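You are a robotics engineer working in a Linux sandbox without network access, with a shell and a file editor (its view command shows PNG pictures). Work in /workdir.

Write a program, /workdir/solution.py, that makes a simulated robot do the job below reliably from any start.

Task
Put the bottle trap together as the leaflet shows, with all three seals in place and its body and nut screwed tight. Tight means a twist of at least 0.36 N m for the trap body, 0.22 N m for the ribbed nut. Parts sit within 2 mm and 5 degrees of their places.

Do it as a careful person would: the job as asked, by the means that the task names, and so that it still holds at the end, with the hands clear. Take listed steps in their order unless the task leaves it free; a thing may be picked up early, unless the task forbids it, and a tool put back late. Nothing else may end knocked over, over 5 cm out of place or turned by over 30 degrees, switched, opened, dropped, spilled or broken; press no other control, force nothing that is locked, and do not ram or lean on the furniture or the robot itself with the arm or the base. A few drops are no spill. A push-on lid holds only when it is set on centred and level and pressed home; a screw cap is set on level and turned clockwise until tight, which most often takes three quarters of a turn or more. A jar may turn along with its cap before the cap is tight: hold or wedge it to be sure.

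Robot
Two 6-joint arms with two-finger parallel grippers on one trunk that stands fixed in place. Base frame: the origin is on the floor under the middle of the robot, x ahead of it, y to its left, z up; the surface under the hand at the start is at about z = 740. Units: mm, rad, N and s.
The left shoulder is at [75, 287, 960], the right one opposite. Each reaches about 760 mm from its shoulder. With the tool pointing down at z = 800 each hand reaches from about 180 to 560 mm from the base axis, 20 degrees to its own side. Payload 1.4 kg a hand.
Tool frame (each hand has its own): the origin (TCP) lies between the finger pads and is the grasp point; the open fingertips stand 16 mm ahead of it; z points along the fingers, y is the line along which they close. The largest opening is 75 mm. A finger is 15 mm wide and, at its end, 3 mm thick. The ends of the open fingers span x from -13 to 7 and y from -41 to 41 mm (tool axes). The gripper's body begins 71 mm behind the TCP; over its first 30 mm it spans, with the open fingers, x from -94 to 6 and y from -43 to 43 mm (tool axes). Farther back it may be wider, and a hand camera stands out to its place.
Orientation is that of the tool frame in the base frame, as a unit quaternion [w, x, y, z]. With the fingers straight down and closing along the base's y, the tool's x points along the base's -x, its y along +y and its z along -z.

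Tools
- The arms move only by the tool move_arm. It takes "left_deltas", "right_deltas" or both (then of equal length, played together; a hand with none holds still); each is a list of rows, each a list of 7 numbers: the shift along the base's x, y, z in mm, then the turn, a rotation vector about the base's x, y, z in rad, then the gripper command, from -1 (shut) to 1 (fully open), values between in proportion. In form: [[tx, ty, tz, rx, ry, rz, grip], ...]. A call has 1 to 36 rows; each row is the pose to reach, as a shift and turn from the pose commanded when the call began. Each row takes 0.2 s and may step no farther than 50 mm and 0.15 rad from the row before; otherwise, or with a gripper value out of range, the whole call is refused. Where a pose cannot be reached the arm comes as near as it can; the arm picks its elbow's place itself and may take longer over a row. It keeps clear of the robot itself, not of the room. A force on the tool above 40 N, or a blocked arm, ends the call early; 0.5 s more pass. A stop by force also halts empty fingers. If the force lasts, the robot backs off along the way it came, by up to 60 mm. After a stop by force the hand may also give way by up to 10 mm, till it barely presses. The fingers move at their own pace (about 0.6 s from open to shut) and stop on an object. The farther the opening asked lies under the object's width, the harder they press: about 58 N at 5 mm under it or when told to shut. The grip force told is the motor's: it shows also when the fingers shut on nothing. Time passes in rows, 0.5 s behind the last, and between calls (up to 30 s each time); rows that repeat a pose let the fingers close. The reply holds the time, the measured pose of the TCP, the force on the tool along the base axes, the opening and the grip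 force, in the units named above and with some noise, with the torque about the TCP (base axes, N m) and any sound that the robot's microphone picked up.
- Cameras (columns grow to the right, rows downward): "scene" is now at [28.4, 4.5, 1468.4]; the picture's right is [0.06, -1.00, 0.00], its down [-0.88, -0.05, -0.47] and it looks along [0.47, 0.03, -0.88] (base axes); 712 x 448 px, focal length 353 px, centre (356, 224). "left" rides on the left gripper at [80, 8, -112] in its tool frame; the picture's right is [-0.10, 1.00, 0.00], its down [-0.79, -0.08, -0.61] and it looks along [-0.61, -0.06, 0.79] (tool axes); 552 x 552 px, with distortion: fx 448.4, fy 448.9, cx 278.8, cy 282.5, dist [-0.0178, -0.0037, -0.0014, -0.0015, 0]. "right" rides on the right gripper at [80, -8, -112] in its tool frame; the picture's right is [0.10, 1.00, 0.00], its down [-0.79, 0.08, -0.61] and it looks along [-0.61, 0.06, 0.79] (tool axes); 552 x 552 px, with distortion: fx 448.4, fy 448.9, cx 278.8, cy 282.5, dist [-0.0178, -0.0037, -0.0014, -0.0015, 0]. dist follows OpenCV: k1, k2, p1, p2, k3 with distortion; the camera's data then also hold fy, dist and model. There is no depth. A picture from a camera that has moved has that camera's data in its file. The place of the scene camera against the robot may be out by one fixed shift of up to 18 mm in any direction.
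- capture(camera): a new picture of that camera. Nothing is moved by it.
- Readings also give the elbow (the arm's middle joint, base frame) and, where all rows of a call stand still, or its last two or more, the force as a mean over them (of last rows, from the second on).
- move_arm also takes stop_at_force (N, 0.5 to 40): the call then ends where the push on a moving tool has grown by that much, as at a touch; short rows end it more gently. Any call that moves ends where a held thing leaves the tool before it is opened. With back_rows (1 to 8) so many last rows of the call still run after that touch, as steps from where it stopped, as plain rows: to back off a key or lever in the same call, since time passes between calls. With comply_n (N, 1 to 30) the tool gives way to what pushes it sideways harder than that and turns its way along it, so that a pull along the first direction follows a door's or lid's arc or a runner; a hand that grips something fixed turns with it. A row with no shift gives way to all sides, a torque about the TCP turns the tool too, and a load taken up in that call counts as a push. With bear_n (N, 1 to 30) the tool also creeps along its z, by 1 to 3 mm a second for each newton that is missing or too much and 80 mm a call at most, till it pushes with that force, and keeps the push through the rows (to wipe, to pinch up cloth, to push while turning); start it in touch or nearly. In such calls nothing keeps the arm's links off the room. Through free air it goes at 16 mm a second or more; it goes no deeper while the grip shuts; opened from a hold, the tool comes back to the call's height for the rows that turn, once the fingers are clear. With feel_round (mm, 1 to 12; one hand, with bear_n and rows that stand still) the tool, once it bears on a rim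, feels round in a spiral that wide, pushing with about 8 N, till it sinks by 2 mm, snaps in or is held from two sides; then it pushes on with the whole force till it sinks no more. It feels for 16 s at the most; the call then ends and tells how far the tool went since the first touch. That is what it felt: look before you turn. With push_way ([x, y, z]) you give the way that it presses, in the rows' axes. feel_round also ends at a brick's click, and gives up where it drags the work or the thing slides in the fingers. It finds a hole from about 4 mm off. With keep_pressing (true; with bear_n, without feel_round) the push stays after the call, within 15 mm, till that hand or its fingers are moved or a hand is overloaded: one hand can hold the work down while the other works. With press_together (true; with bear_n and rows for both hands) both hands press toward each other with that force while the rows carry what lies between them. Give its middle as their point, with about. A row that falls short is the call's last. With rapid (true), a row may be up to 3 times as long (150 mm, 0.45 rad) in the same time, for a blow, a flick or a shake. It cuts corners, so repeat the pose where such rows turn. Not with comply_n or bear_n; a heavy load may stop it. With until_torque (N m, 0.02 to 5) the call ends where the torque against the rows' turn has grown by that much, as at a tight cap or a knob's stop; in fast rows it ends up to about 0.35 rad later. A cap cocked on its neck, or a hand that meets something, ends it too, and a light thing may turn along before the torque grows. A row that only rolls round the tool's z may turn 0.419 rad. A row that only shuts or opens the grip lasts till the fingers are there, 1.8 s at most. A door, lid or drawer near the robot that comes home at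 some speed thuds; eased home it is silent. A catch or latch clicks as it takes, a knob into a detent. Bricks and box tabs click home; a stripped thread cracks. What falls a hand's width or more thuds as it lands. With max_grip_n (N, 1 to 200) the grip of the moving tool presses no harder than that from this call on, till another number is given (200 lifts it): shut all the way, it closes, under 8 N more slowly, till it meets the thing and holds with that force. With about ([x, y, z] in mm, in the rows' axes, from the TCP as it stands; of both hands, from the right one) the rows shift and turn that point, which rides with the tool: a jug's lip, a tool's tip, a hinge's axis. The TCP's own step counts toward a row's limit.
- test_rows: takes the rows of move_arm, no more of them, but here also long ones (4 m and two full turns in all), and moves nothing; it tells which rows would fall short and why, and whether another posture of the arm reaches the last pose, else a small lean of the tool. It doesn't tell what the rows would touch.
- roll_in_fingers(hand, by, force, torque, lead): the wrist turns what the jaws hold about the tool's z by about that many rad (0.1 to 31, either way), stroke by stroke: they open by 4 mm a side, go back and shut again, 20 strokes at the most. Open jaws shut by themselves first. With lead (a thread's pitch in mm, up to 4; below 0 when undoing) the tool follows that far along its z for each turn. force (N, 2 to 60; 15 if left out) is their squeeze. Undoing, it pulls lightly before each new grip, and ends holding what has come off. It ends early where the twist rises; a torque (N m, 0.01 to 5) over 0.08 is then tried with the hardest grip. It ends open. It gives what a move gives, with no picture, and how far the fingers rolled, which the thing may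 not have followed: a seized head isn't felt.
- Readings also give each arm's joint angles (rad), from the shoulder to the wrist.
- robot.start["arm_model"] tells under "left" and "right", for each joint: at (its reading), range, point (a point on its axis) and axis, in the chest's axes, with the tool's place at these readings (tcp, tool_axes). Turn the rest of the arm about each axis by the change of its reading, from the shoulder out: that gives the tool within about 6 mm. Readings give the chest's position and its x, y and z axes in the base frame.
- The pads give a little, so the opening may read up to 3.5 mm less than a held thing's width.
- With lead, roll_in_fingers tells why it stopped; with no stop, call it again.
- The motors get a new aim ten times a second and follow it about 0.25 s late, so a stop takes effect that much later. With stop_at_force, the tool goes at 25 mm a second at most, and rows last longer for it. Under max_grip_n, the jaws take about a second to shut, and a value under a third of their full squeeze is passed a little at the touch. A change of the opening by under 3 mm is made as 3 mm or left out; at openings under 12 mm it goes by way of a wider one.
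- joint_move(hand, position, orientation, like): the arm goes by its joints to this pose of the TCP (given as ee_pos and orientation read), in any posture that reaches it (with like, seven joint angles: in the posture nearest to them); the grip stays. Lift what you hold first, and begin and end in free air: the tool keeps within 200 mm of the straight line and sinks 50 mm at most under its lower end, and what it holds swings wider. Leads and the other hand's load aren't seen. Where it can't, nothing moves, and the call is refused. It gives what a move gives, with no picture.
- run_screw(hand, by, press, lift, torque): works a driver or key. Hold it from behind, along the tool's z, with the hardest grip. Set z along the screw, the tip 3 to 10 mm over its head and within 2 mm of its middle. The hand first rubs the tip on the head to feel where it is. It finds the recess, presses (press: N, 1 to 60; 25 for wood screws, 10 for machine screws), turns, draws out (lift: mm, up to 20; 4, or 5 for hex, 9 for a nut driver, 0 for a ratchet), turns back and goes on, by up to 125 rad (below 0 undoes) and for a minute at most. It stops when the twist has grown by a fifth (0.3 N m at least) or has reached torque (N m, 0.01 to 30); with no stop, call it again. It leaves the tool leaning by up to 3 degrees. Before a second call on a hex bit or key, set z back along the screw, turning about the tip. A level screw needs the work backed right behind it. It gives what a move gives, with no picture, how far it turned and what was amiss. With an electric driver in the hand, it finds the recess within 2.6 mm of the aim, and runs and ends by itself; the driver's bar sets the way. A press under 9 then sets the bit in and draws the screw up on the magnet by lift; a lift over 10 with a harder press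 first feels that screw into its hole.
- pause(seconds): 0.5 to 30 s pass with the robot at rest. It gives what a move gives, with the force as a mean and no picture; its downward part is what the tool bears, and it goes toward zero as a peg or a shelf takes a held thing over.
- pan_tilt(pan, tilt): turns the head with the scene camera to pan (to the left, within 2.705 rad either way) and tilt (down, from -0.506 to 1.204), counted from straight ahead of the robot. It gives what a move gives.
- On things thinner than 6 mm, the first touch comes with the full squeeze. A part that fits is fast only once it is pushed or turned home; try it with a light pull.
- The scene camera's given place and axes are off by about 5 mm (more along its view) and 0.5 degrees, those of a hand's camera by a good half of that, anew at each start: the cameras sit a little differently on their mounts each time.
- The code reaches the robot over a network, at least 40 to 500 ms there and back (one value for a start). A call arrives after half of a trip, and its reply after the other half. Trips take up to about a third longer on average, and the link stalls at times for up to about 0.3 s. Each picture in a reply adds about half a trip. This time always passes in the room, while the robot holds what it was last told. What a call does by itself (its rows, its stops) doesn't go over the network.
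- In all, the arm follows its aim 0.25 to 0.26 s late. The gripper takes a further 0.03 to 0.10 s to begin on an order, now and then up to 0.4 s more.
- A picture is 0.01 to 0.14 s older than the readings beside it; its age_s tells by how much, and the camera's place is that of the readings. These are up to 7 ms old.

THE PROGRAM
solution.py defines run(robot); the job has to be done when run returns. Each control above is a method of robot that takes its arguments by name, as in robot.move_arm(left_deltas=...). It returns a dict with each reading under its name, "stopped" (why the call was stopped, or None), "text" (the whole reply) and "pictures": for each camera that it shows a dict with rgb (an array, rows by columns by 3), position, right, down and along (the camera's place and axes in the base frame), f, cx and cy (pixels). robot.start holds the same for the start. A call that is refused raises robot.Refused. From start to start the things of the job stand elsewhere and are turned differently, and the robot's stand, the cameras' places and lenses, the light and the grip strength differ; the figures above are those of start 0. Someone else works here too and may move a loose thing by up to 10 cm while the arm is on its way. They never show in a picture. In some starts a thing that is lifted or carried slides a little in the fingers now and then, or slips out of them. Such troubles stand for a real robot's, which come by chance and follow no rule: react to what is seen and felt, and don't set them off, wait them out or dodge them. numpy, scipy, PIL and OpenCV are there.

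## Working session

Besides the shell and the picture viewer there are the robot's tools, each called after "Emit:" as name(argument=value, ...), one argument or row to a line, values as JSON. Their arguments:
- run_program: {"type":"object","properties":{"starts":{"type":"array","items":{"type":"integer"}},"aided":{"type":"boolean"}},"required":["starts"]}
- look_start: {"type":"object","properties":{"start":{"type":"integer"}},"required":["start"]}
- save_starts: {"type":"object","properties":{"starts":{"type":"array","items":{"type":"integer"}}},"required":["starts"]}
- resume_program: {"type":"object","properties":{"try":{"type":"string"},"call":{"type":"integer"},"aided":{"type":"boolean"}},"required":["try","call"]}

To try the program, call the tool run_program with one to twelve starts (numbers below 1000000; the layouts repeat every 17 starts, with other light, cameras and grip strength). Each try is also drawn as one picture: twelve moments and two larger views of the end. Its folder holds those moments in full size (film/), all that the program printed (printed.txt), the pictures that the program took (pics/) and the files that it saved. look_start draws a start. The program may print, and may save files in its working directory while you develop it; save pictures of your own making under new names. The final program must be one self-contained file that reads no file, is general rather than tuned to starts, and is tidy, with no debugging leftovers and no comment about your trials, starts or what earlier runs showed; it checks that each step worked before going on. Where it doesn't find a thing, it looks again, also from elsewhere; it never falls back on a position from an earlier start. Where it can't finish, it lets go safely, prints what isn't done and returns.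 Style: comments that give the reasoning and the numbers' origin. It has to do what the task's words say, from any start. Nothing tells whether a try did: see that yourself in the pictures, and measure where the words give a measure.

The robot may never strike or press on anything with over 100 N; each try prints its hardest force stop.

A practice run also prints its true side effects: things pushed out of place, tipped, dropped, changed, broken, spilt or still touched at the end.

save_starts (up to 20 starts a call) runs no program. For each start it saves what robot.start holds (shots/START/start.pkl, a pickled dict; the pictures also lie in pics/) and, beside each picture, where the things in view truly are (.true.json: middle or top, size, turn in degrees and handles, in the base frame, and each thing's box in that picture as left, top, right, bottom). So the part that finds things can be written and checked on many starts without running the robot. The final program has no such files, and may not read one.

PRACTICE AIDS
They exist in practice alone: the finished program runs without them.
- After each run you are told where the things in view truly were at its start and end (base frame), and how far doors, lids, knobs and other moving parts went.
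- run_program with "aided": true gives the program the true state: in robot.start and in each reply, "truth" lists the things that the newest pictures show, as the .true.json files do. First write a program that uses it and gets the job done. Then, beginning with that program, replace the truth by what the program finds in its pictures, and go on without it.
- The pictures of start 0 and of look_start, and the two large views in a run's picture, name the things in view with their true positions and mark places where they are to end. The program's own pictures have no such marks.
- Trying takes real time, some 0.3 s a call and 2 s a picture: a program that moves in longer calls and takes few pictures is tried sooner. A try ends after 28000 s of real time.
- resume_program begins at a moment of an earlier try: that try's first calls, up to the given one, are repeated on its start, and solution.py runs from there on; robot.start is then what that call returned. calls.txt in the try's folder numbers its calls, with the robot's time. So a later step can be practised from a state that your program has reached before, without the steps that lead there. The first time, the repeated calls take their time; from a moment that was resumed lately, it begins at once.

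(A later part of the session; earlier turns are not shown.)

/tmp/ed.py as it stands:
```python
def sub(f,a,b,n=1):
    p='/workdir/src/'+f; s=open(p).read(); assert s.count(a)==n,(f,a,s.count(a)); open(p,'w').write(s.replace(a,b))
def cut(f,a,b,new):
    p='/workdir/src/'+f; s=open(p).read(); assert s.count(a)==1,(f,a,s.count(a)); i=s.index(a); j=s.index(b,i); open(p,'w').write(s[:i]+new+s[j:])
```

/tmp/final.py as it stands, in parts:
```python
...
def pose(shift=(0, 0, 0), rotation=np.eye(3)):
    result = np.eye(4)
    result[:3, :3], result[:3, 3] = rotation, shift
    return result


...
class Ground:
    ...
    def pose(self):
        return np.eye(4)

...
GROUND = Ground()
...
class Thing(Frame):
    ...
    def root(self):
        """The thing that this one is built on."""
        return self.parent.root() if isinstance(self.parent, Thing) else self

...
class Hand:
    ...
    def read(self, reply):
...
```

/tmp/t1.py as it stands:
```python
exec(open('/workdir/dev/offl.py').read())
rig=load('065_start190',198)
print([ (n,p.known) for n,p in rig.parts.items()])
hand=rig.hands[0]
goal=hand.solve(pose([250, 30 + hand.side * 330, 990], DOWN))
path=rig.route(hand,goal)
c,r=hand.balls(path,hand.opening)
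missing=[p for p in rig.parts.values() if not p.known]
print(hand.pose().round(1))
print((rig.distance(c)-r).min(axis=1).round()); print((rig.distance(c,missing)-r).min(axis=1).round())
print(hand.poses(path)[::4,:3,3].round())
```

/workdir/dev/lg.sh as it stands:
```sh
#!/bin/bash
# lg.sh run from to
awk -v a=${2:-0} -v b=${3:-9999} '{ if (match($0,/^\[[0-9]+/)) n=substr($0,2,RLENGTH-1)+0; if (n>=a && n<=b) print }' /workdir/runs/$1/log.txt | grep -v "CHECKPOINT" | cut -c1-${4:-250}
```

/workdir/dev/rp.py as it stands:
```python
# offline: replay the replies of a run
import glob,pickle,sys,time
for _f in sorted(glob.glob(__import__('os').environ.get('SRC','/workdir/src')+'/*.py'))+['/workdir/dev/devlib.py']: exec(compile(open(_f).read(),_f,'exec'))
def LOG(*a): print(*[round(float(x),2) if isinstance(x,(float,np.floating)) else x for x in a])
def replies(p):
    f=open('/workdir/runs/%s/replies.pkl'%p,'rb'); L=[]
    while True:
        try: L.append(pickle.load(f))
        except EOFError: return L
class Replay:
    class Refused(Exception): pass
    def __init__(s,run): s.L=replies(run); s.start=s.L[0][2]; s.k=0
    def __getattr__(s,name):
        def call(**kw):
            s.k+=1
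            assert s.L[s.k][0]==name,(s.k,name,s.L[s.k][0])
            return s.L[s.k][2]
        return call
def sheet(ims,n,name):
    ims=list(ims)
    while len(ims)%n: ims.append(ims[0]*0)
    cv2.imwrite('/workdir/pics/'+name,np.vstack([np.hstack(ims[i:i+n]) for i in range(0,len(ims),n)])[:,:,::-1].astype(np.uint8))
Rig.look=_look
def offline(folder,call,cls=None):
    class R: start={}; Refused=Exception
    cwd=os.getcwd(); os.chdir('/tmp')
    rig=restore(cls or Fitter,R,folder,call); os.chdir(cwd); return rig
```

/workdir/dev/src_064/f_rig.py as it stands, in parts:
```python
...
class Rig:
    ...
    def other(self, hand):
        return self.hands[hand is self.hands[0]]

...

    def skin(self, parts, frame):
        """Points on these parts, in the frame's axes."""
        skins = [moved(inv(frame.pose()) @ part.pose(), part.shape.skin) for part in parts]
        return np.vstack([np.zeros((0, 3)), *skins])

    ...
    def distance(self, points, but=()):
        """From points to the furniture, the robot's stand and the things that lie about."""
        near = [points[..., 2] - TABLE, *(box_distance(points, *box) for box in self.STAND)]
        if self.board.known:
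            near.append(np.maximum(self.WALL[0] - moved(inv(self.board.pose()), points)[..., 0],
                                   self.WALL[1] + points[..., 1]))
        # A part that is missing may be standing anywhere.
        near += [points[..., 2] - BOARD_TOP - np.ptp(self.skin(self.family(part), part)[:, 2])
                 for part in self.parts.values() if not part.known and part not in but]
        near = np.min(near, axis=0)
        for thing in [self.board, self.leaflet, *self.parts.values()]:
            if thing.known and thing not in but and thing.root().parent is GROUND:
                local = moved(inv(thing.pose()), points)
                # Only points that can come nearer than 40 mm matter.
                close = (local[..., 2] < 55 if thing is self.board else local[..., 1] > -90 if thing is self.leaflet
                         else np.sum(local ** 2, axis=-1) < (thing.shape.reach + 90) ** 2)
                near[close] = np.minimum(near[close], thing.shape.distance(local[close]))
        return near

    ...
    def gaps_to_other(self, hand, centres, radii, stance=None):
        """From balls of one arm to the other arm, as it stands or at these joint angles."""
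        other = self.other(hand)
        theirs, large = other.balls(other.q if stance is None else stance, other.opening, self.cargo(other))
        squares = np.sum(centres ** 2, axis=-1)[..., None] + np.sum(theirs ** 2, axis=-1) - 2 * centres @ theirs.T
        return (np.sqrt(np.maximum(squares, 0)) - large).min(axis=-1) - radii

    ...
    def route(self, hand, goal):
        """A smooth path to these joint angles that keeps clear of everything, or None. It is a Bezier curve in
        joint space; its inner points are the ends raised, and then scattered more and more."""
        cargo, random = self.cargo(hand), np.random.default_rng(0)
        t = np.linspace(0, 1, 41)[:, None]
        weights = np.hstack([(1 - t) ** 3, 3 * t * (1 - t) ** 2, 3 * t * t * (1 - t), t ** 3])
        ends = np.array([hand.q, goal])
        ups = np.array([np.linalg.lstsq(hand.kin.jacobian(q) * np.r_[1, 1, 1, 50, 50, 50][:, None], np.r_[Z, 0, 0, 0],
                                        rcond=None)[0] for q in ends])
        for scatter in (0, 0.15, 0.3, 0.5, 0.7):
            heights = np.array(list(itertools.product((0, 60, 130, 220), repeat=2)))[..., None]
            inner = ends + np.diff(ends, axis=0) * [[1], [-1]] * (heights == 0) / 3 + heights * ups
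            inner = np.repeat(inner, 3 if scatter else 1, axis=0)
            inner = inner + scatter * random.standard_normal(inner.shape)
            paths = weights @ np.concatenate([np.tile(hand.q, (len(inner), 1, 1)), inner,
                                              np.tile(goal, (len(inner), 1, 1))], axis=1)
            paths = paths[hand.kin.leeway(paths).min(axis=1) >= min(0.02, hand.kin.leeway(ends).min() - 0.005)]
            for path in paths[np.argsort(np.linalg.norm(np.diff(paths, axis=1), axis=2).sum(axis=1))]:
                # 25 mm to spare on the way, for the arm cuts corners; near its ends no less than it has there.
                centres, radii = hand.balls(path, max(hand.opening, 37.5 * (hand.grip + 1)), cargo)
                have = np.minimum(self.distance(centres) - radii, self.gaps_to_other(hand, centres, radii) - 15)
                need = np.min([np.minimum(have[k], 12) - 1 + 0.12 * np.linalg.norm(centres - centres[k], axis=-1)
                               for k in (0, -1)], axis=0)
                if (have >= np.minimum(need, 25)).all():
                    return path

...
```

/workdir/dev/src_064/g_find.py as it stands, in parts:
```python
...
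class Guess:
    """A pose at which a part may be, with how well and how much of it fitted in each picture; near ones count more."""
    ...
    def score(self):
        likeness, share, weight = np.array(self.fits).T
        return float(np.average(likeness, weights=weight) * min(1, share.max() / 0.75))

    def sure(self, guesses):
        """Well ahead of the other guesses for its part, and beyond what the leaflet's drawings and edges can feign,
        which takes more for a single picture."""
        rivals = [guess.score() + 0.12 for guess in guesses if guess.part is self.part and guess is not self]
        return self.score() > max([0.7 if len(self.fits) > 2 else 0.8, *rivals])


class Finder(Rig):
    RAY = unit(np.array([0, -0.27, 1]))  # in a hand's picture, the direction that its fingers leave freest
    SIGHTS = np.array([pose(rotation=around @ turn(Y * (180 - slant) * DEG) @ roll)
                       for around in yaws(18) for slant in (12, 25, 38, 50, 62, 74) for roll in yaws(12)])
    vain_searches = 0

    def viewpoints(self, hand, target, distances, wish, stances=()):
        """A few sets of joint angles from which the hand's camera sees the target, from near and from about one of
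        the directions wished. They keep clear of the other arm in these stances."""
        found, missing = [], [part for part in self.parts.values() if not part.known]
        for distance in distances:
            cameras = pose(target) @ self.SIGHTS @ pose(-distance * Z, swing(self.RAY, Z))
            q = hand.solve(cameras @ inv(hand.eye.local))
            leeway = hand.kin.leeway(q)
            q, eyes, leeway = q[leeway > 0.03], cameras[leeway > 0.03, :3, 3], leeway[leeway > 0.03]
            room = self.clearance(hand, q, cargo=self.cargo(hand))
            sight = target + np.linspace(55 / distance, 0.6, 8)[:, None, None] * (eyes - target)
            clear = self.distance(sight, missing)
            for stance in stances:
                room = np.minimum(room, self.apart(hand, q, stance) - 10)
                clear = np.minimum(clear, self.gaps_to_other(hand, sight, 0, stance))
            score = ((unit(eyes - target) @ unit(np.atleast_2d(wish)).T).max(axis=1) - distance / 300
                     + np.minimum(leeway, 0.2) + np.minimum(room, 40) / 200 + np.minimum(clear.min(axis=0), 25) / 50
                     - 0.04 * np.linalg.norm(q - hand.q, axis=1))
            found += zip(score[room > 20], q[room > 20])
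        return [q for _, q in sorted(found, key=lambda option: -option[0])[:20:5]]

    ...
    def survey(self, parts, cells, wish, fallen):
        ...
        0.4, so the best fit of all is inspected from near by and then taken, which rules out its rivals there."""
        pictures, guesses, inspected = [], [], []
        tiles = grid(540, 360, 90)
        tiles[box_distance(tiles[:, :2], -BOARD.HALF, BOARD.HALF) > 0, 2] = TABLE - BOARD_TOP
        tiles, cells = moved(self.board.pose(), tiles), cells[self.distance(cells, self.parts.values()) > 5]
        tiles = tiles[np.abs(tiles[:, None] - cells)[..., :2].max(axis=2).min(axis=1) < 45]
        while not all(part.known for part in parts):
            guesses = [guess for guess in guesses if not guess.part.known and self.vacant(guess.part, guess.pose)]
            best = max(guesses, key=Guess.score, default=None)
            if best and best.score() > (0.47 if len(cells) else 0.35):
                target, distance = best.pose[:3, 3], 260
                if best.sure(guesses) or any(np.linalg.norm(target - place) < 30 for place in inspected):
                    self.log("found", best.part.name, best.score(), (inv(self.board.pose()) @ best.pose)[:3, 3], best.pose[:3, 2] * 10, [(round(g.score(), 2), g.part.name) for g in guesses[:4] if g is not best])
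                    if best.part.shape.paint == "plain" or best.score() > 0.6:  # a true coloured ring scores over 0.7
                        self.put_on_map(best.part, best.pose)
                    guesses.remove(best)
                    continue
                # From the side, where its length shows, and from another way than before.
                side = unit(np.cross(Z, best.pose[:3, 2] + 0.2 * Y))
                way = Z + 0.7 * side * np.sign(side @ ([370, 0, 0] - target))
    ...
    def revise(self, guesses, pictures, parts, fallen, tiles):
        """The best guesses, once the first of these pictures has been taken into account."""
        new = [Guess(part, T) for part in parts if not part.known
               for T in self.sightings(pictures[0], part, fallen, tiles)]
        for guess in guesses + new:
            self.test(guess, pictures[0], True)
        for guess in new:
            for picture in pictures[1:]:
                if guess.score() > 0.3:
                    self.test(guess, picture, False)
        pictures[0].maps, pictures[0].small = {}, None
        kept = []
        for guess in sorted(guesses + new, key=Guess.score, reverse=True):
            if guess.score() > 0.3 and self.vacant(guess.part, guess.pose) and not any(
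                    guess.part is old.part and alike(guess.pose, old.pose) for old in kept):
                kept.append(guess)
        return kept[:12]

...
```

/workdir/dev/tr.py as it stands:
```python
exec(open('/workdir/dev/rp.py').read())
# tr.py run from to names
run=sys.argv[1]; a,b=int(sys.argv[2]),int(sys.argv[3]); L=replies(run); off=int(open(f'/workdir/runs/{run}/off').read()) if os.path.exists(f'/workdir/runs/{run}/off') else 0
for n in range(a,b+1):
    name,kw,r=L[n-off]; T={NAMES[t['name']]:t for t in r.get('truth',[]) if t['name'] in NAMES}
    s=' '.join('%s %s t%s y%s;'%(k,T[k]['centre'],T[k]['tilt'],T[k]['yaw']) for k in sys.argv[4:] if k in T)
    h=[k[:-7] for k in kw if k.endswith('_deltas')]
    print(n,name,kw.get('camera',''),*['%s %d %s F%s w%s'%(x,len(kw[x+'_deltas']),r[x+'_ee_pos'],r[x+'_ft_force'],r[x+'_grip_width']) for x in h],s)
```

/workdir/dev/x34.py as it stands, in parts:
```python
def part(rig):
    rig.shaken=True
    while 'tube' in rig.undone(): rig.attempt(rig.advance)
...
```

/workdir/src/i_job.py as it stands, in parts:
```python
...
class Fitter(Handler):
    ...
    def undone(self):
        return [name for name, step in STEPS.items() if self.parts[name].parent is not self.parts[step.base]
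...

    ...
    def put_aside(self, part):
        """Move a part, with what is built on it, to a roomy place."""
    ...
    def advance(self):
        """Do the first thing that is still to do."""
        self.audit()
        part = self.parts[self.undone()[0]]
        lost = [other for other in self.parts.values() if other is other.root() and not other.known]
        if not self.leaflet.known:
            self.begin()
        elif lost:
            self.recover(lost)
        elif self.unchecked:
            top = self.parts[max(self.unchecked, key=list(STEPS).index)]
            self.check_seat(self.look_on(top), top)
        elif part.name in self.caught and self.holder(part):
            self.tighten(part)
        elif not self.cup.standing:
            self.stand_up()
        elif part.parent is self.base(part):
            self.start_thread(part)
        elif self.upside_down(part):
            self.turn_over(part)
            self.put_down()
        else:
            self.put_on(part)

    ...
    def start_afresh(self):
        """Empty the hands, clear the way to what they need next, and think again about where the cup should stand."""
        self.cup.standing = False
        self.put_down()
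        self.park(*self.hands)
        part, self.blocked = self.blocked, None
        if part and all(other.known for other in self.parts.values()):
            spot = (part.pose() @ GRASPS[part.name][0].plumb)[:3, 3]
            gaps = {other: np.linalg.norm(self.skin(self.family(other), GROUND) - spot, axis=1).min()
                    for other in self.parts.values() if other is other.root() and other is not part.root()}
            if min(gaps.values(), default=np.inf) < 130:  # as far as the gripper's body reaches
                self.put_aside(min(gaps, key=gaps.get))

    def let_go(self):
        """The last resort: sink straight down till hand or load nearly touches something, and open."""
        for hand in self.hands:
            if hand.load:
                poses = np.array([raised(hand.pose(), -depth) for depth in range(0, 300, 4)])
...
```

```bash
cd /workdir; dev/lg.sh 065_start193 262 332 200 | grep -v "outlet\|snapshot\|\] end \|looks\|TRUTH" | head -50; python dev/tr.py 065_start193 296 420 cup body cone nut 2>&1 | cut -c1-200 | head -50; grep -l "binds" runs/*/log.txt
```

```text
[262 520/983] on base cone [0.22, 0.22, 0.23, 0.24, 0.24, 0.26, 0.27, 0.29] [-0.   0.  -0.1] [ 11.7 -20.2]
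[264 527/991] found cone 0.82 [-137.1   28.9   12.9] [ 3.1 -5.8  7.5] [(0.47, 'cone')]
[264 527/991] plan cone 0.83 left tilt 45.0
[267 537/1004] close in cone 0.82
[269 540/1009] close in cone 0.82
[272 545/1014] clasp cone 4.1 21.8
[274 547/1020] held cone [ 0.1  0.3 -1.   0.2 -0.4 -1. ]
[274 547/1020] carry cone 1.0
[279 556/1047] align cone [-0.6 -1.9 63.9] [-0.6 -1.9] [ 0.1 -0.2]
[282 559/1055] align cone [ 0.1  0.5 49.4] [0.1 0.6] [ 0.3 -0.7]
[283 561/1059] lower cone 41.09 [ 0.4  0.8 40.9] [ 0.8 -0.6  1.9]
[287 565/1068] clings cone 0.09
[289 565/1073] seat cone 0.93 [ 0.5  0.4 -0.2] [-0.1 -0.4]
[289 565/1073] plan nut 1.0 left tilt 60.0
[292 575/1083] close in nut 0.59
[294 577/1087] close in nut 0.72
[296 581/1092] clasp nut 52.4 30.8
[298 582/1097] held nut [-0.  -0.8 -0.6  0.8 -0.4  1.7]
[298 582/1097] carry nut 1.0
[303 590/1119] align nut [ 1.  -2.1 77.8] [ 1.  -2.2] [0.1 0.5]
[310 598/1139] align nut [-0.6 -0.2 59.5] [-0.7 -0.1] [ 0.4 -0.4]
[311 601/1144] lower nut 46.0 [ 0.1  0.4 45.7] [-0.6 -0.4  0.9]
[316 605/1158] seat nut 0.66 [-0.4  0.6  0.6] [-0.3 -0.1]
[319 615/1170] close in nut 0.56
[321 617/1175] close in nut 0.53
[323 621/1182] clasp nut 52.9 52.2
[323 621/1182] INJECT nut 23 44 [470.5 145.2 881.3] [0. 0. 1.]
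[329 634/1226] lifted nut 0.83 21.98 -18.25
[332 645/1273] station [375.8 -74.5 922.6] [-0.6  0.6  0.5] 1.53
296 move_arm  left 1 [586.0, -3.6, 776.6] F[-0.9, 1.6, 0.3] w52.4 cup [474.0, 150.0, 777.0] t0 y116.0; body [486.0, 157.0, 836.0] t0 y32.0; cone [475.0, 150.0, 877.0] t0 y-68.0; nut [593.0, -2.0, 758.
297 move_arm  left 5 [584.2, -3.7, 796.3] F[-6.2, 3.2, 0.5] w52.4 cup [474.0, 150.0, 777.0] t0 y116.0; body [486.0, 157.0, 836.0] t0 y32.0; cone [475.0, 150.0, 877.0] t0 y-68.0; nut [591.0, -1.0, 777.
298 capture left cup [474.0, 150.0, 777.0] t0 y116.0; body [486.0, 157.0, 836.0] t0 y32.0; cone [475.0, 150.0, 877.0] t0 y-68.0; nut [591.0, -1.0, 777.0] t19 y-165.0;
299 move_arm  left 9 [465.0, 145.4, 929.6] F[-2.4, 3.8, 0.0] w52.4 cup [474.0, 150.0, 777.0] t0 y116.0; body [486.0, 157.0, 836.0] t0 y32.0; cone [475.0, 150.0, 877.0] t0 y-68.0; nut [476.0, 148.0, 91
300 capture left cup [474.0, 150.0, 777.0] t0 y116.0; body [486.0, 157.0, 836.0] t0 y32.0; cone [475.0, 150.0, 877.0] t0 y-68.0; nut [476.0, 148.0, 914.0] t0 y-148.0;
301 move_arm  right 19 [477.0, 41.2, 937.9] F[-2.2, -1.9, 0.5] w52.4 cup [474.0, 150.0, 777.0] t0 y116.0; body [486.0, 157.0, 836.0] t0 y32.0; cone [475.0, 150.0, 877.0] t0 y-68.0; nut [476.0, 148.0, 
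302 capture right cup [474.0, 150.0, 777.0] t0 y116.0; body [486.0, 157.0, 836.0] t0 y32.0; cone [475.0, 150.0, 877.0] t0 y-68.0; nut [476.0, 148.0, 914.0] t0 y-148.0;
303 capture left cup [474.0, 150.0, 777.0] t0 y116.0; body [486.0, 157.0, 836.0] t0 y32.0; cone [475.0, 150.0, 877.0] t0 y-68.0; nut [476.0, 148.0, 914.0] t0 y-148.0;
304 move_arm  left 4 [464.5, 148.2, 912.0] F[-3.7, 1.4, 1.1] w52.4 cup [474.0, 150.0, 777.0] t0 y116.0; body [486.0, 157.0, 836.0] t0 y32.0; cone [475.0, 150.0, 877.0] t0 y-68.0; nut [475.0, 149.0, 89
305 move_arm  left 4 [464.3, 148.8, 912.9] F[1.2, -0.8, 0.8] w52.4 cup [474.0, 150.0, 777.0] t0 y116.0; body [486.0, 157.0, 836.0] t0 y32.0; cone [475.0, 150.0, 877.0] t0 y-68.0; nut [476.0, 151.0, 89
306 move_arm  left 4 [463.5, 146.3, 912.1] F[0.5, 0.2, 1.4] w52.4 cup [474.0, 150.0, 777.0] t0 y116.0; body [486.0, 157.0, 836.0] t0 y32.0; cone [475.0, 150.0, 877.0] t0 y-68.0; nut [476.0, 149.0, 897
307 move_arm  left 4 [463.2, 147.1, 909.5] F[-1.0, 0.4, 0.9] w52.4 cup [474.0, 150.0, 777.0] t0 y116.0; body [486.0, 157.0, 836.0] t0 y32.0; cone [475.0, 150.0, 877.0] t0 y-68.0; nut [475.0, 150.0, 89
308 move_arm  left 4 [462.6, 147.9, 911.0] F[-1.5, -0.7, 1.2] w52.4 cup [474.0, 150.0, 777.0] t0 y116.0; body [486.0, 157.0, 836.0] t0 y32.0; cone [475.0, 150.0, 877.0] t0 y-68.0; nut [474.0, 149.0, 8
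309 capture right cup [474.0, 150.0, 777.0] t0 y116.0; body [486.0, 157.0, 836.0] t0 y32.0; cone [475.0, 150.0, 877.0] t0 y-68.0; nut [474.0, 149.0, 896.0] t0 y-148.0;
310 capture left cup [474.0, 150.0, 777.0] t0 y116.0; body [486.0, 157.0, 836.0] t0 y32.0; cone [475.0, 150.0, 877.0] t0 y-68.0; nut [474.0, 149.0, 896.0] t0 y-148.0;
311 move_arm  left 5 [463.1, 148.4, 897.7] F[-0.6, -0.4, 0.9] w52.4 cup [475.0, 150.0, 777.0] t0 y116.0; body [486.0, 157.0, 836.0] t0 y32.0; cone [474.0, 150.0, 877.0] t0 y-68.0; nut [474.0, 150.0, 8
312 move_arm  left 2 [463.0, 148.1, 897.9] F[-0.3, -0.6, 0.8] w52.4 cup [475.0, 150.0, 777.0] t0 y116.0; body [486.0, 157.0, 837.0] t0 y32.0; cone [474.0, 150.0, 877.0] t0 y-68.0; nut [474.0, 150.0, 8
313 move_arm  left 1 [463.1, 148.1, 897.9] F[-0.6, -0.4, 0.5] w68.6 cup [475.0, 150.0, 777.0] t0 y116.0; body [486.0, 157.0, 836.0] t0 y32.0; cone [475.0, 150.0, 877.0] t0 y-68.0; nut [475.0, 150.0, 8
314 move_arm  left 7 [421.2, 147.7, 921.7] F[3.3, -0.1, -3.2] w68.6 cup [475.0, 150.0, 777.0] t0 y116.0; body [486.0, 157.0, 836.0] t0 y32.0; cone [475.0, 150.0, 877.0] t0 y-68.0; nut [475.0, 150.0, 8
315 capture right cup [475.0, 150.0, 777.0] t0 y116.0; body [486.0, 157.0, 836.0] t0 y32.0; cone [475.0, 150.0, 877.0] t0 y-68.0; nut [475.0, 150.0, 882.0] t0 y-148.0;
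316 capture left cup [475.0, 150.0, 777.0] t0 y116.0; body [486.0, 157.0, 836.0] t0 y32.0; cone [475.0, 150.0, 877.0] t0 y-68.0; nut [475.0, 150.0, 882.0] t0 y-148.0;
317 move_arm  right 19 [255.9, -294.8, 990.2] F[2.7, 1.2, 2.9] w52.4 cup [475.0, 150.0, 777.0] t0 y116.0; body [486.0, 157.0, 836.0] t0 y32.0; cone [475.0, 150.0, 877.0] t0 y-68.0; nut [475.0, 150.0, 
318 move_arm  left 17 [475.4, 147.9, 944.8] F[-4.8, 1.2, -1.0] w65.6 cup [475.0, 150.0, 777.0] t0 y116.0; body [486.0, 157.0, 836.0] t0 y32.0; cone [475.0, 150.0, 877.0] t0 y-68.0; nut [475.0, 150.0, 
319 capture left cup [475.0, 150.0, 777.0] t0 y116.0; body [486.0, 157.0, 836.0] t0 y32.0; cone [475.0, 150.0, 877.0] t0 y-68.0; nut [475.0, 150.0, 882.0] t0 y-148.0;
320 move_arm  left 5 [475.0, 149.3, 917.6] F[-0.9, 0.4, 0.1] w65.6 cup [475.0, 150.0, 777.0] t0 y116.0; body [486.0, 157.0, 836.0] t0 y32.0; cone [475.0, 150.0, 877.0] t0 y-68.0; nut [475.0, 150.0, 88
321 capture left cup [475.0, 150.0, 777.0] t0 y116.0; body [486.0, 157.0, 836.0] t0 y32.0; cone [475.0, 150.0, 877.0] t0 y-68.0; nut [475.0, 150.0, 882.0] t0 y-148.0;
322 move_arm  left 5 [475.7, 149.1, 893.3] F[0.6, -0.1, 0.5] w65.6 cup [475.0, 150.0, 777.0] t0 y116.0; body [486.0, 157.0, 836.0] t0 y32.0; cone [475.0, 150.0, 877.0] t0 y-68.0; nut [475.0, 150.0, 88
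323 move_arm  left 1 [475.6, 148.7, 892.0] F[-0.4, -0.3, 0.9] w52.9 cup [475.0, 150.0, 777.0] t0 y116.0; body [486.0, 157.0, 836.0] t0 y32.0; cone [475.0, 150.0, 877.0] t0 y-68.0; nut [475.0, 150.0, 8
324 move_arm  left 24 [474.4, 148.8, 873.6] F[1.0, -0.6, 1.2] w67.0 cup [472.0, 153.0, 777.0] t0 y101.0; body [485.0, 157.0, 836.0] t0 y17.0; cone [472.0, 153.0, 877.0] t0 y-83.0; nut [472.0, 153.0, 8
325 move_arm  left 1 [474.9, 148.4, 873.5] F[2.4, 0.2, 1.4] w52.7 cup [472.0, 153.0, 777.0] t0 y101.0; body [485.0, 157.0, 836.0] t0 y17.0; cone [472.0, 153.0, 877.0] t0 y-83.0; nut [472.0, 153.0, 882
326 move_arm  left 2 [474.6, 149.0, 874.1] F[-3.5, 0.5, -1.7] w52.7 cup [472.0, 153.0, 777.0] t0 y101.0; body [485.0, 157.0, 836.0] t0 y17.0; cone [472.0, 153.0, 877.0] t0 y-83.0; nut [472.0, 153.0, 8
327 move_arm  left 5 [475.6, 149.3, 896.3] F[-3.0, 1.0, -1.8] w52.7 cup [473.0, 153.0, 799.0] t0 y101.0; body [486.0, 156.0, 859.0] t0 y17.0; cone [473.0, 153.0, 899.0] t0 y-83.0; nut [473.0, 152.0, 9
328 move_arm  right 13 [406.9, 69.5, 880.7] F[-1.0, -0.3, 1.0] w52.4 cup [473.0, 153.0, 799.0] t0 y101.0; body [486.0, 156.0, 858.0] t0 y17.0; cone [473.0, 153.0, 899.0] t0 y-83.0; nut [473.0, 152.0, 
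329 capture right cup [473.0, 153.0, 799.0] t0 y101.0; body [486.0, 156.0, 858.0] t0 y17.0; cone [473.0, 153.0, 899.0] t0 y-83.0; nut [473.0, 152.0, 904.0] t0 y112.0;
330 capture left cup [473.0, 153.0, 799.0] t0 y101.0; body [486.0, 156.0, 858.0] t0 y17.0; cone [473.0, 153.0, 899.0] t0 y-83.0; nut [473.0, 152.0, 904.0] t0 y112.0;
331 move_arm  right 13 [253.2, -293.8, 989.5] F[0.0, -0.5, -2.0] w52.4 cup [473.0, 153.0, 799.0] t0 y101.0; body [486.0, 156.0, 858.0] t0 y17.0; cone [473.0, 152.0, 899.0] t0 y-83.0; nut [473.0, 152.0
332 move_arm  left 18 [307.9, -0.6, 983.5] F[1.7, -0.5, -0.7] w52.4 cup [369.0, -59.0, 930.0] t61 y-155.0; body [332.0, -14.0, 949.0] t61 y83.0; cone [304.0, 3.0, 978.0] t58 y20.0; nut [302.0, 5.0, 98
333 move_arm  right 11 [383.3, -114.6, 965.2] F[-0.8, -0.7, 0.6] w74.5 cup [369.0, -59.0, 930.0] t61 y-155.0; body [332.0, -14.0, 948.0] t61 y83.0; cone [304.0, 3.0, 978.0] t58 y20.0; nut [302.0, 5.0,
334 capture right cup [369.0, -59.0, 930.0] t61 y-155.0; body [332.0, -14.0, 948.0] t61 y83.0; cone [304.0, 3.0, 978.0] t58 y20.0; nut [302.0, 5.0, 980.0] t61 y-148.0;
335 move_arm  right 6 [373.3, -82.0, 949.1] F[2.2, -0.7, 0.9] w74.5 cup [369.0, -59.0, 930.0] t61 y-155.0; body [332.0, -14.0, 948.0] t61 y83.0; cone [304.0, 3.0, 978.0] t58 y20.0; nut [302.0, 5.0, 98
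336 capture right cup [369.0, -59.0, 930.0] t61 y-155.0; body [332.0, -14.0, 948.0] t61 y83.0; cone [304.0, 3.0, 978.0] t58 y20.0; nut [302.0, 5.0, 980.0] t61 y-148.0;
337 move_arm  right 4 [373.8, -67.4, 933.8] F[0.4, -0.9, 0.8] w74.5 cup [368.0, -59.0, 930.0] t61 y-155.0; body [332.0, -14.0, 948.0] t61 y83.0; cone [304.0, 3.0, 977.0] t58 y20.0; nut [302.0, 5.0, 98
338 move_arm  right 1 [373.9, -68.1, 933.0] F[-0.3, 0.4, 0.4] w54.3 cup [369.0, -59.0, 930.0] t61 y-155.0; body [332.0, -14.0, 948.0] t61 y83.0; cone [304.0, 3.0, 977.0] t58 y20.0; nut [302.0, 5.0, 98
339 move_arm  left 21 [309.3, 0.7, 982.5] F[1.2, -4.0, 1.4] w52.4 cup [368.0, -60.0, 929.0] t61 y-155.0; body [332.0, -15.0, 948.0] t61 y82.0; cone [303.0, 2.0, 977.0] t58 y19.0; nut [302.0, 4.0, 979.
340 move_arm  left 2 [311.3, 1.5, 983.3] F[0.4, -1.0, -0.3] w52.4 cup [372.0, -57.0, 931.0] t62 y-155.0; body [336.0, -12.0, 949.0] t62 y80.0; cone [307.0, 4.0, 978.0] t58 y19.0; nut [305.0, 6.0, 980.
341 move_arm  left 2 [311.4, 1.8, 982.9] F[-0.6, -0.7, -0.3] w52.4 cup [372.0, -58.0, 930.0] t62 y-155.0; body [335.0, -13.0, 949.0] t62 y81.0; cone [306.0, 4.0, 977.0] t58 y19.0; nut [304.0, 5.0, 980
342 move_arm  right 2 [376.6, -66.9, 933.1] F[-0.3, -0.2, -0.4] w54.3 cup [372.0, -58.0, 930.0] t62 y-155.0; body [335.0, -13.0, 948.0] t62 y81.0; cone [306.0, 4.0, 977.0] t58 y19.0; nut [304.0, 6.0, 
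343 move_arm  right 1 [377.8, -66.5, 933.2] F[1.0, -0.4, -0.1] w74.2 cup [371.0, -57.0, 928.0] t61 y-156.0; body [334.0, -12.0, 947.0] t61 y81.0; cone [306.0, 4.0, 976.0] t58 y19.0; nut [304.0, 6.0, 9
344 move_arm  right 7 [375.5, -97.8, 970.0] F[-1.2, -0.6, -0.8] w74.2 cup [371.0, -57.0, 928.0] t61 y-156.0; body [334.0, -12.0, 947.0] t61 y81.0; cone [306.0, 5.0, 976.0] t58 y19.0; nut [304.0, 6.0, 
345 capture right cup [371.0, -57.0, 928.0] t61 y-156.0; body [334.0, -12.0, 947.0] t61 y81.0; cone [306.0, 5.0, 976.0] t58 y19.0; nut [304.0, 6.0, 978.0] t61 y-150.0;
runs/065_start193/log.txt
```

```bash
cd /workdir; cp -r src dev/src_065; cat > /tmp/e4.py <<'E'
exec(open('/tmp/ed.py').read())
# route
sub('f_rig.py','''                have = np.minimum(self.distance(centres) - radii, self.gaps_to_other(hand, centres, radii) - 15)
                need = np.min([np.minimum(have[k], 12) - 1 + 0.12 * np.linalg.norm(centres - centres[k], axis=-1)
                               for k in (0, -1)], axis=0)
''','''                # Being where a missing part might stand is no excuse for touching a known one, so both ways count.
                have = np.minimum([self.distance(centres, but) - radii for but in {(), self.missing()}],
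                                  self.gaps_to_other(hand, centres, radii) - 15)
                need = np.min([np.minimum(have[:, [k]], 12) - 1 + 0.12 * np.linalg.norm(centres - centres[k], axis=-1)
                               for k in (0, -1)], axis=0)
''')
sub('f_rig.py','''    def skin(self, parts, frame):
''','''    def missing(self):
        return tuple(part for part in self.parts.values() if not part.known)

    def skin(self, parts, frame):
''')
sub('f_rig.py','''                 for part in self.parts.values() if not part.known and part not in but]
''','''                 for part in self.missing() if part not in but]
''')
sub('g_find.py','''        found, missing = [], [part for part in self.parts.values() if not part.known]
''','''        found = []
''')
sub('g_find.py','self.distance(sight, missing)','self.distance(sight, self.missing())')
sub('i_job.py','''        if part and all(other.known for other in self.parts.values()):
''','''        if part and not self.missing():
''')
sub('i_job.py','''        lost = [other for other in self.parts.values() if other is other.root() and not other.known]
''','''        lost = [other for other in self.missing() if other is other.root()]
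''')
# disputed guesses
cut('g_find.py','    def sure(self, guesses):','\n\nclass Finder','''    def near(self, places):
        return any(np.linalg.norm(self.pose[:3, 3] - place) < 30 for place in places)

    def rivals(self, guesses):
        """The others that fit nearly as well."""
        return [guess for guess in guesses if guess is not self and guess.score() > self.score() - 0.12]

    def disputed(self, guesses):
        """Whether it could be another part that lies here; the tube and the pipe have shafts of the same width."""
        return self.near(guess.pose[:3, 3] for guess in self.rivals(guesses) if guess.part is not self.part)

    def sure(self, guesses):
        """Unrivalled, and beyond what the leaflet's drawings and edges can feign; a single picture has to do better."""
        rivalled = self.disputed(guesses) or any(guess.part is self.part for guess in self.rivals(guesses))
        return not rivalled and self.score() > (0.7 if len(self.fits) > 2 else 0.8)
''')
sub('g_find.py','''            best = max(guesses, key=Guess.score, default=None)
''','''            # What is still in dispute when seen from near by waits till the other part has turned up elsewhere.
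            waiting = [guess for guess in guesses if len(cells) and guess.near(inspected) and guess.disputed(guesses)]
            best = max((guess for guess in guesses if guess not in waiting), key=Guess.score, default=None)
''')
sub('g_find.py','''best.sure(guesses) or any(np.linalg.norm(target - place) < 30 for place in inspected):''','''best.sure(guesses) or best.near(inspected):''')
sub('g_find.py','return kept[:12]','return kept[:16]')
sub('i_job.py','''                self.put_aside(min(gaps, key=gaps.get))
''','''                self.put_aside(min(gaps, key=gaps.get))
        twins = self.parts["tube"], self.parts["pipe"]
        if self.undone()[0] == "tube" and twins[0].parent is GROUND:  # each may have been taken for the other
            for twin in twins:
                twin.found, twin.lost_at = False, None
''')
E
python /tmp/e4.py; python dev/final.py /tmp/final.py | tail -4; python /tmp/t1.py | tail -16; ls dev/*.py; grep -l "def job\|def run" dev/x*.py | xargs grep -l "find" 
```

```text
unused in edges {'step'}
unused in edges {'step', 'eye'}
unused in edges {'step', 'eye'}
2517 lines; over 120: []
 [  0.    0.    0.    1. ]]
[-57. -48. -38. -29. -21. -13.  -5.   3.  10.  17.  23.  29.  35.  41.  46.  51.  56.  60.  64.  68.  72.  76.  79.  82.  85.  88.  91.  94.  97.  99. 102. 104. 105. 102. 100.  97.  95.  93.  92.
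  92.  92.]
[ 40.  46.  46.  47.  44.  43.  39.  34.  31.  30.  32.  36.  43.  50.  56.  61.  65.  69.  74.  75.  78.  82.  88.  95. 103. 121. 119. 117. 115. 113. 111. 108. 105. 102. 100.  97.  95.  93.  92.
  92.  92.]
[[249. -28. 811.]
 [254. -20. 847.]
 [268.   1. 878.]
 [285.  35. 903.]
 [302.  78. 924.]
 [315. 129. 940.]
 [319. 184. 953.]
 [314. 238. 963.]
 [299. 288. 972.]
 [277. 329. 981.]
 [250. 360. 990.]]
dev/base0.py
dev/base1.py
dev/batch.py
dev/devlib.py
dev/dry.py
dev/fake.py
dev/final.py
dev/final_058.py
dev/kin.py
dev/off.py
dev/offl.py
dev/ov.py
dev/pics.py
dev/plot.py
dev/rd.py
dev/redo.py
dev/rp.py
dev/shape.py
dev/sv.py
dev/t1.py
dev/t10.py
dev/t11.py
dev/t12.py
dev/t13.py
dev/t14.py
dev/t15.py
dev/t16.py
dev/t2.py
dev/t20.py
dev/t21.py
dev/t22.py
dev/t23.py
dev/t24.py
dev/t3.py
dev/t30.py
dev/t31.py
dev/t32.py
dev/t33.py
dev/t34.py
dev/t4.py
dev/t40.py
dev/t41.py
dev/t42.py
dev/t5.py
dev/t50.py
dev/t51.py
dev/t52.py
dev/t53.py
dev/t54.py
dev/t55.py
dev/t56.py
dev/t57.py
dev/t58.py
dev/t59.py
dev/t6.py
dev/t60.py
dev/t61.py
dev/t62.py
dev/t63.py
dev/t64.py
dev/t65.py
dev/t66.py
dev/t7.py
dev/t70.py
dev/t71.py
dev/t72.py
dev/t73.py
dev/t74.py
dev/t75.py
dev/t76.py
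dev/t77.py
dev/t78.py
dev/t79.py
dev/t8.py
dev/t80.py
dev/t81.py
dev/t82.py
dev/t83.py
dev/t9.py
dev/t90.py
dev/t91.py
dev/tr.py
dev/vis0.py
dev/x1.py
dev/x10.py
dev/x11.py
dev/x12.py
dev/x13.py
dev/x2.py
dev/x20.py
dev/x21.py
dev/x22.py
dev/x23.py
dev/x3.py
dev/x30.py
dev/x31.py
dev/x32.py
dev/x33.py
dev/x34.py
dev/x35.py
dev/x36.py
dev/x37.py
dev/x4.py
dev/x5.py
dev/x6.py
dev/x7.py
dev/x8.py
dev/x9.py
dev/xlib.py
dev/x2.py
dev/x20.py
```

```bash
cd /workdir; ls dev; cat dev/x20.py; cat dev/mk.sh; cat dev/x21.py dev/x22.py
```

```text
base0.py
base1.py
batch.pkl
batch.py
batch2.pkl
caminit.pkl
devlib.py
dry.py
fake.py
final.py
final_058.py
kd.pkl
kin.py
kitfits.pkl
lg.sh
mis.sh
mk.sh
near.sh
off.py
offl.py
outlet_028.pkl
outlet_032.pkl
outlet_033.pkl
outlet_038.pkl
outres.pkl
ov.py
pics.py
plot.py
rd.py
redo.py
rp.py
shape.py
src_027
src_028
src_032
src_033
src_038
src_039
src_041
src_044
src_046
src_047
src_050
src_051
src_052
src_054
src_057
src_060
src_063
src_064
src_065
surveys.pkl
sv.py
t1.py
t10.py
t11.py
t12.py
t13.py
t14.py
t15.py
t16.py
t2.py
t20.py
t21.py
t22.py
t23.py
t24.py
t3.py
t30.py
t31.py
t32.py
t33.py
t34.py
t4.py
t40.py
t41.py
t42.py
t5.py
t50.py
t51.py
t52.py
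t53.py
t54.py
t55.py
t56.py
t57.py
t58.py
t59.py
t6.py
t60.py
t61.py
t62.py
t63.py
t64.py
t65.py
t66.py
t7.py
t70.py
t71.py
t72.py
t73.py
t74.py
t75.py
t76.py
t77.py
t78.py
t79.py
t8.py
t80.py
t81.py
t82.py
t83.py
t9.py
t90.py
t91.py
tr.py
track.pkl
vis0.py
x1.py
x10.py
x11.py
x12.py
x13.py
x2.py
x20.py
x21.py
x22.py
x23.py
x3.py
x30.py
x31.py
x32.py
x33.py
x34.py
x35.py
x36.py
x37.py
x4.py
x5.py
x6.py
x7.py
x8.py
x9.py
xlib.py
def run(robot):
    rig=fresh(Handler,robot,90)
    try:
        rig.begin()
        rig.find(list(rig.parts.values()))
    except Exception:
        print(traceback.format_exc()[-900:])
    checkpoint(rig)
    B=inv(truepose('board',rig.robot.truth['board']))
    for n,p in rig.parts.items():
        if n in rig.robot.truth and p.known:
            t=rig.robot.truth[n]; L=inv(rig.board.pose())@p.pose(); W=B@truepose(n,t)
            say(rig,'ERR',n,(L-W)[:3,3],'tilt %.0f vs %s'%(angle_between(L[:3,2],Z)/DEG,t['tilt']),'axis %.0f'%(angle_between(L[:3,2],W[:3,2])/DEG))
    import resource; say(rig,'MEM',resource.getrusage(0).ru_maxrss/1e3,'CPU',time.process_time())
#!/bin/bash
# build solution.py from the sources plus an experiment
cd /workdir; cat src/*.py dev/devlib.py "$@" > solution.py; python -c "import ast;ast.parse(open('solution.py').read())"
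def report(rig):
    tr=rig.robot.truth
    if 'cup' not in tr: return
    say(rig,'TRUTH',*['%s %s t%s @%d;'%(n,[int(v) for v in t['centre']],t['tilt'],t['n']) for n,t in tr.items() if n!='board' and t['n']>=rig.robot.n-4])
class Dev(Fitter):
    most=9
    def attempt(self,action):
        ok=super().attempt(action); report(self); checkpoint(self)
        self.troubles=getattr(self,'troubles',0)+(not ok)
        if self.troubles>self.most or self.vain_searches>1: raise SystemExit('too many troubles')
        return ok
def job(rig):
    rig.work(); print('undone',rig.undone())
    import resource; say(rig,'END',rig.undone(),'MEM',resource.getrusage(0).ru_maxrss/1e3,'CPU',time.process_time())
def guarded(f,*a,**k):
    try: f(*a,**k)
    except BaseException:
        LOG(traceback.format_exc()); print(traceback.format_exc()[-500:])
def run(robot):
    guarded(job,fresh(Dev,robot,900))
```

```bash
cd /workdir; diff -r dev/src_065 src
```

```text
diff -r dev/src_065/f_rig.py src/f_rig.py
48a49,51
>     def missing(self):
>         return tuple(part for part in self.parts.values() if not part.known)
> 
68c71
<                  for part in self.parts.values() if not part.known and part not in but]
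---
>                  for part in self.missing() if part not in but]
173,174c176,179
<                 have = np.minimum(self.distance(centres) - radii, self.gaps_to_other(hand, centres, radii) - 15)
<                 need = np.min([np.minimum(have[k], 12) - 1 + 0.12 * np.linalg.norm(centres - centres[k], axis=-1)
---
>                 # Being where a missing part might stand is no excuse for touching a known one, so both ways count.
>                 have = np.minimum([self.distance(centres, but) - radii for but in {(), self.missing()}],
>                                   self.gaps_to_other(hand, centres, radii) - 15)
>                 need = np.min([np.minimum(have[:, [k]], 12) - 1 + 0.12 * np.linalg.norm(centres - centres[k], axis=-1)
diff -r dev/src_065/g_find.py src/g_find.py
56a57,67
>     def near(self, places):
>         return any(np.linalg.norm(self.pose[:3, 3] - place) < 30 for place in places)
> 
>     def rivals(self, guesses):
>         """The others that fit nearly as well."""
>         return [guess for guess in guesses if guess is not self and guess.score() > self.score() - 0.12]
> 
>     def disputed(self, guesses):
>         """Whether it could be another part that lies here; the tube and the pipe have shafts of the same width."""
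>         return self.near(guess.pose[:3, 3] for guess in self.rivals(guesses) if guess.part is not self.part)
> 
58,61c69,71
<         """Well ahead of the other guesses for its part, and beyond what the leaflet's drawings and edges can feign,
<         which takes more for a single picture."""
<         rivals = [guess.score() + 0.12 for guess in guesses if guess.part is self.part and guess is not self]
<         return self.score() > max([0.7 if len(self.fits) > 2 else 0.8, *rivals])
---
>         """Unrivalled, and beyond what the leaflet's drawings and edges can feign; a single picture has to do better."""
>         rivalled = self.disputed(guesses) or any(guess.part is self.part for guess in self.rivals(guesses))
>         return not rivalled and self.score() > (0.7 if len(self.fits) > 2 else 0.8)
73c83
<         found, missing = [], [part for part in self.parts.values() if not part.known]
---
>         found = []
81c91
<             clear = self.distance(sight, missing)
---
>             clear = self.distance(sight, self.missing())
233c243,245
<             best = max(guesses, key=Guess.score, default=None)
---
>             # What is still in dispute when seen from near by waits till the other part has turned up elsewhere.
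>             waiting = [guess for guess in guesses if len(cells) and guess.near(inspected) and guess.disputed(guesses)]
>             best = max((guess for guess in guesses if guess not in waiting), key=Guess.score, default=None)
236c248
<                 if best.sure(guesses) or any(np.linalg.norm(target - place) < 30 for place in inspected):
---
>                 if best.sure(guesses) or best.near(inspected):
276c288
<         return kept[:12]
---
>         return kept[:16]
diff -r dev/src_065/i_job.py src/i_job.py
622c622
<         lost = [other for other in self.parts.values() if other is other.root() and not other.known]
---
>         lost = [other for other in self.missing() if other is other.root()]
660c660
<         if part and all(other.known for other in self.parts.values()):
---
>         if part and not self.missing():
665a666,669
>         twins = self.parts["tube"], self.parts["pipe"]
>         if self.undone()[0] == "tube" and twins[0].parent is GROUND:  # each may have been taken for the other
>             for twin in twins:
>                 twin.found, twin.lost_at = False, None
```

```bash
cd /workdir; cp -r src dev/src_066; dev/mk.sh dev/x20.py; cp solution.py /tmp/sol_find.py; sed -n 215,292p src/g_find.py
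```

```text
                guess.pose, guess.spread = inv(view) @ fit.pose, np.linalg.inv(np.linalg.inv(guess.spread) + fit.info)

    def put_on_map(self, part, T):
        """The part was seen at pose T. A level one stands on the table or the board, a seal also on rails."""
        root, spread = part.root(), level_spread(T, 3, 4, 4, 4)
        foot = T[2, 3] + (self.skin(self.family(part), part) @ T[2, :3]).min()
        floors = [TABLE, BOARD_TOP] + [BOARD_TOP + 9] * (part.shape.paint != "plain")
        floor = min(floors, key=lambda height: abs(height - foot))
        if T[2, 2] > np.cos(6 * DEG) and abs(floor - foot) < 4:
            T = pose(T[:3, 3] + (floor - foot) * Z, swing(T[:3, 2], Z) @ T[:3, :3])
            spread = level_spread(T, 3, 2, 1.5, 3)
        offset = inv(root.pose()) @ part.pose()
        root.reset(self.board, inv(self.board.pose()) @ T @ inv(offset), adjoint(offset) @ spread @ adjoint(offset).T)
        root.hang(GROUND, 0)
        root.found = True
        for member in self.family(part):
            member.misses = 0

    def survey(self, parts, cells, wish, fallen):
        """Look at these places until the parts are found. A true fit scores 0.45 to 0.9 and a chance one mostly under
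        0.4, so the best fit of all is inspected from near by and then taken, which rules out its rivals there."""
        pictures, guesses, inspected = [], [], []
        tiles = grid(540, 360, 90)
        tiles[box_distance(tiles[:, :2], -BOARD.HALF, BOARD.HALF) > 0, 2] = TABLE - BOARD_TOP
        tiles, cells = moved(self.board.pose(), tiles), cells[self.distance(cells, self.parts.values()) > 5]
        tiles = tiles[np.abs(tiles[:, None] - cells)[..., :2].max(axis=2).min(axis=1) < 45]
        while not all(part.known for part in parts):
            guesses = [guess for guess in guesses if not guess.part.known and self.vacant(guess.part, guess.pose)]
            # What is still in dispute when seen from near by waits till the other part has turned up elsewhere.
            waiting = [guess for guess in guesses if len(cells) and guess.near(inspected) and guess.disputed(guesses)]
            best = max((guess for guess in guesses if guess not in waiting), key=Guess.score, default=None)
            if best and best.score() > (0.47 if len(cells) else 0.35):
                target, distance = best.pose[:3, 3], 260
                if best.sure(guesses) or best.near(inspected):
                    self.log("found", best.part.name, best.score(), (inv(self.board.pose()) @ best.pose)[:3, 3], best.pose[:3, 2] * 10, [(round(g.score(), 2), g.part.name) for g in guesses[:4] if g is not best])
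                    if best.part.shape.paint == "plain" or best.score() > 0.6:  # a true coloured ring scores over 0.7
                        self.put_on_map(best.part, best.pose)
                    guesses.remove(best)
                    continue
                # From the side, where its length shows, and from another way than before.
                side = unit(np.cross(Z, best.pose[:3, 2] + 0.2 * Y))
                way = Z + 0.7 * side * np.sign(side @ ([370, 0, 0] - target))
                inspected.append(target)
            elif len(cells):
                crowd = np.sum(np.linalg.norm(cells[:, None] - cells, axis=2) < 110, axis=1)
                target, distance, way = cells[crowd.argmax()], 370, wish
            else:
                return
            cells = cells[np.linalg.norm(cells - target, axis=1) > 45]
            picture = self.snapshot(target, distance, way)
            self.log("snapshot", moved(inv(self.board.pose()), target), distance, len(cells), picture and picture.camera)
            if picture:
                around = moved(picture.view @ inv(self.board.pose()), cells[:, None] + grid(25, 25, 25))
                cells = cells[picture.shows(picture.project(around)).mean(axis=1) < 0.85]
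                guesses = self.revise(guesses, [picture] + pictures, parts, fallen, tiles)
                pictures = [picture] + pictures[:5]

    def revise(self, guesses, pictures, parts, fallen, tiles):
        """The best guesses, once the first of these pictures has been taken into account."""
        new = [Guess(part, T) for part in parts if not part.known
               for T in self.sightings(pictures[0], part, fallen, tiles)]
        for guess in guesses + new:
            self.test(guess, pictures[0], True)
        for guess in new:
            for picture in pictures[1:]:
                if guess.score() > 0.3:
                    self.test(guess, picture, False)
        pictures[0].maps, pictures[0].small = {}, None
        kept = []
        for guess in sorted(guesses + new, key=Guess.score, reverse=True):
            if guess.score() > 0.3 and self.vacant(guess.part, guess.pose) and not any(
                    guess.part is old.part and alike(guess.pose, old.pose) for old in kept):
                kept.append(guess)
        return kept[:16]

    def find(self, parts, near=None):
        """Find parts round the place where they were lost, else on all the board and beside it, from two sides."""
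        for part in parts:  # with the outer parts that are built together with it
```

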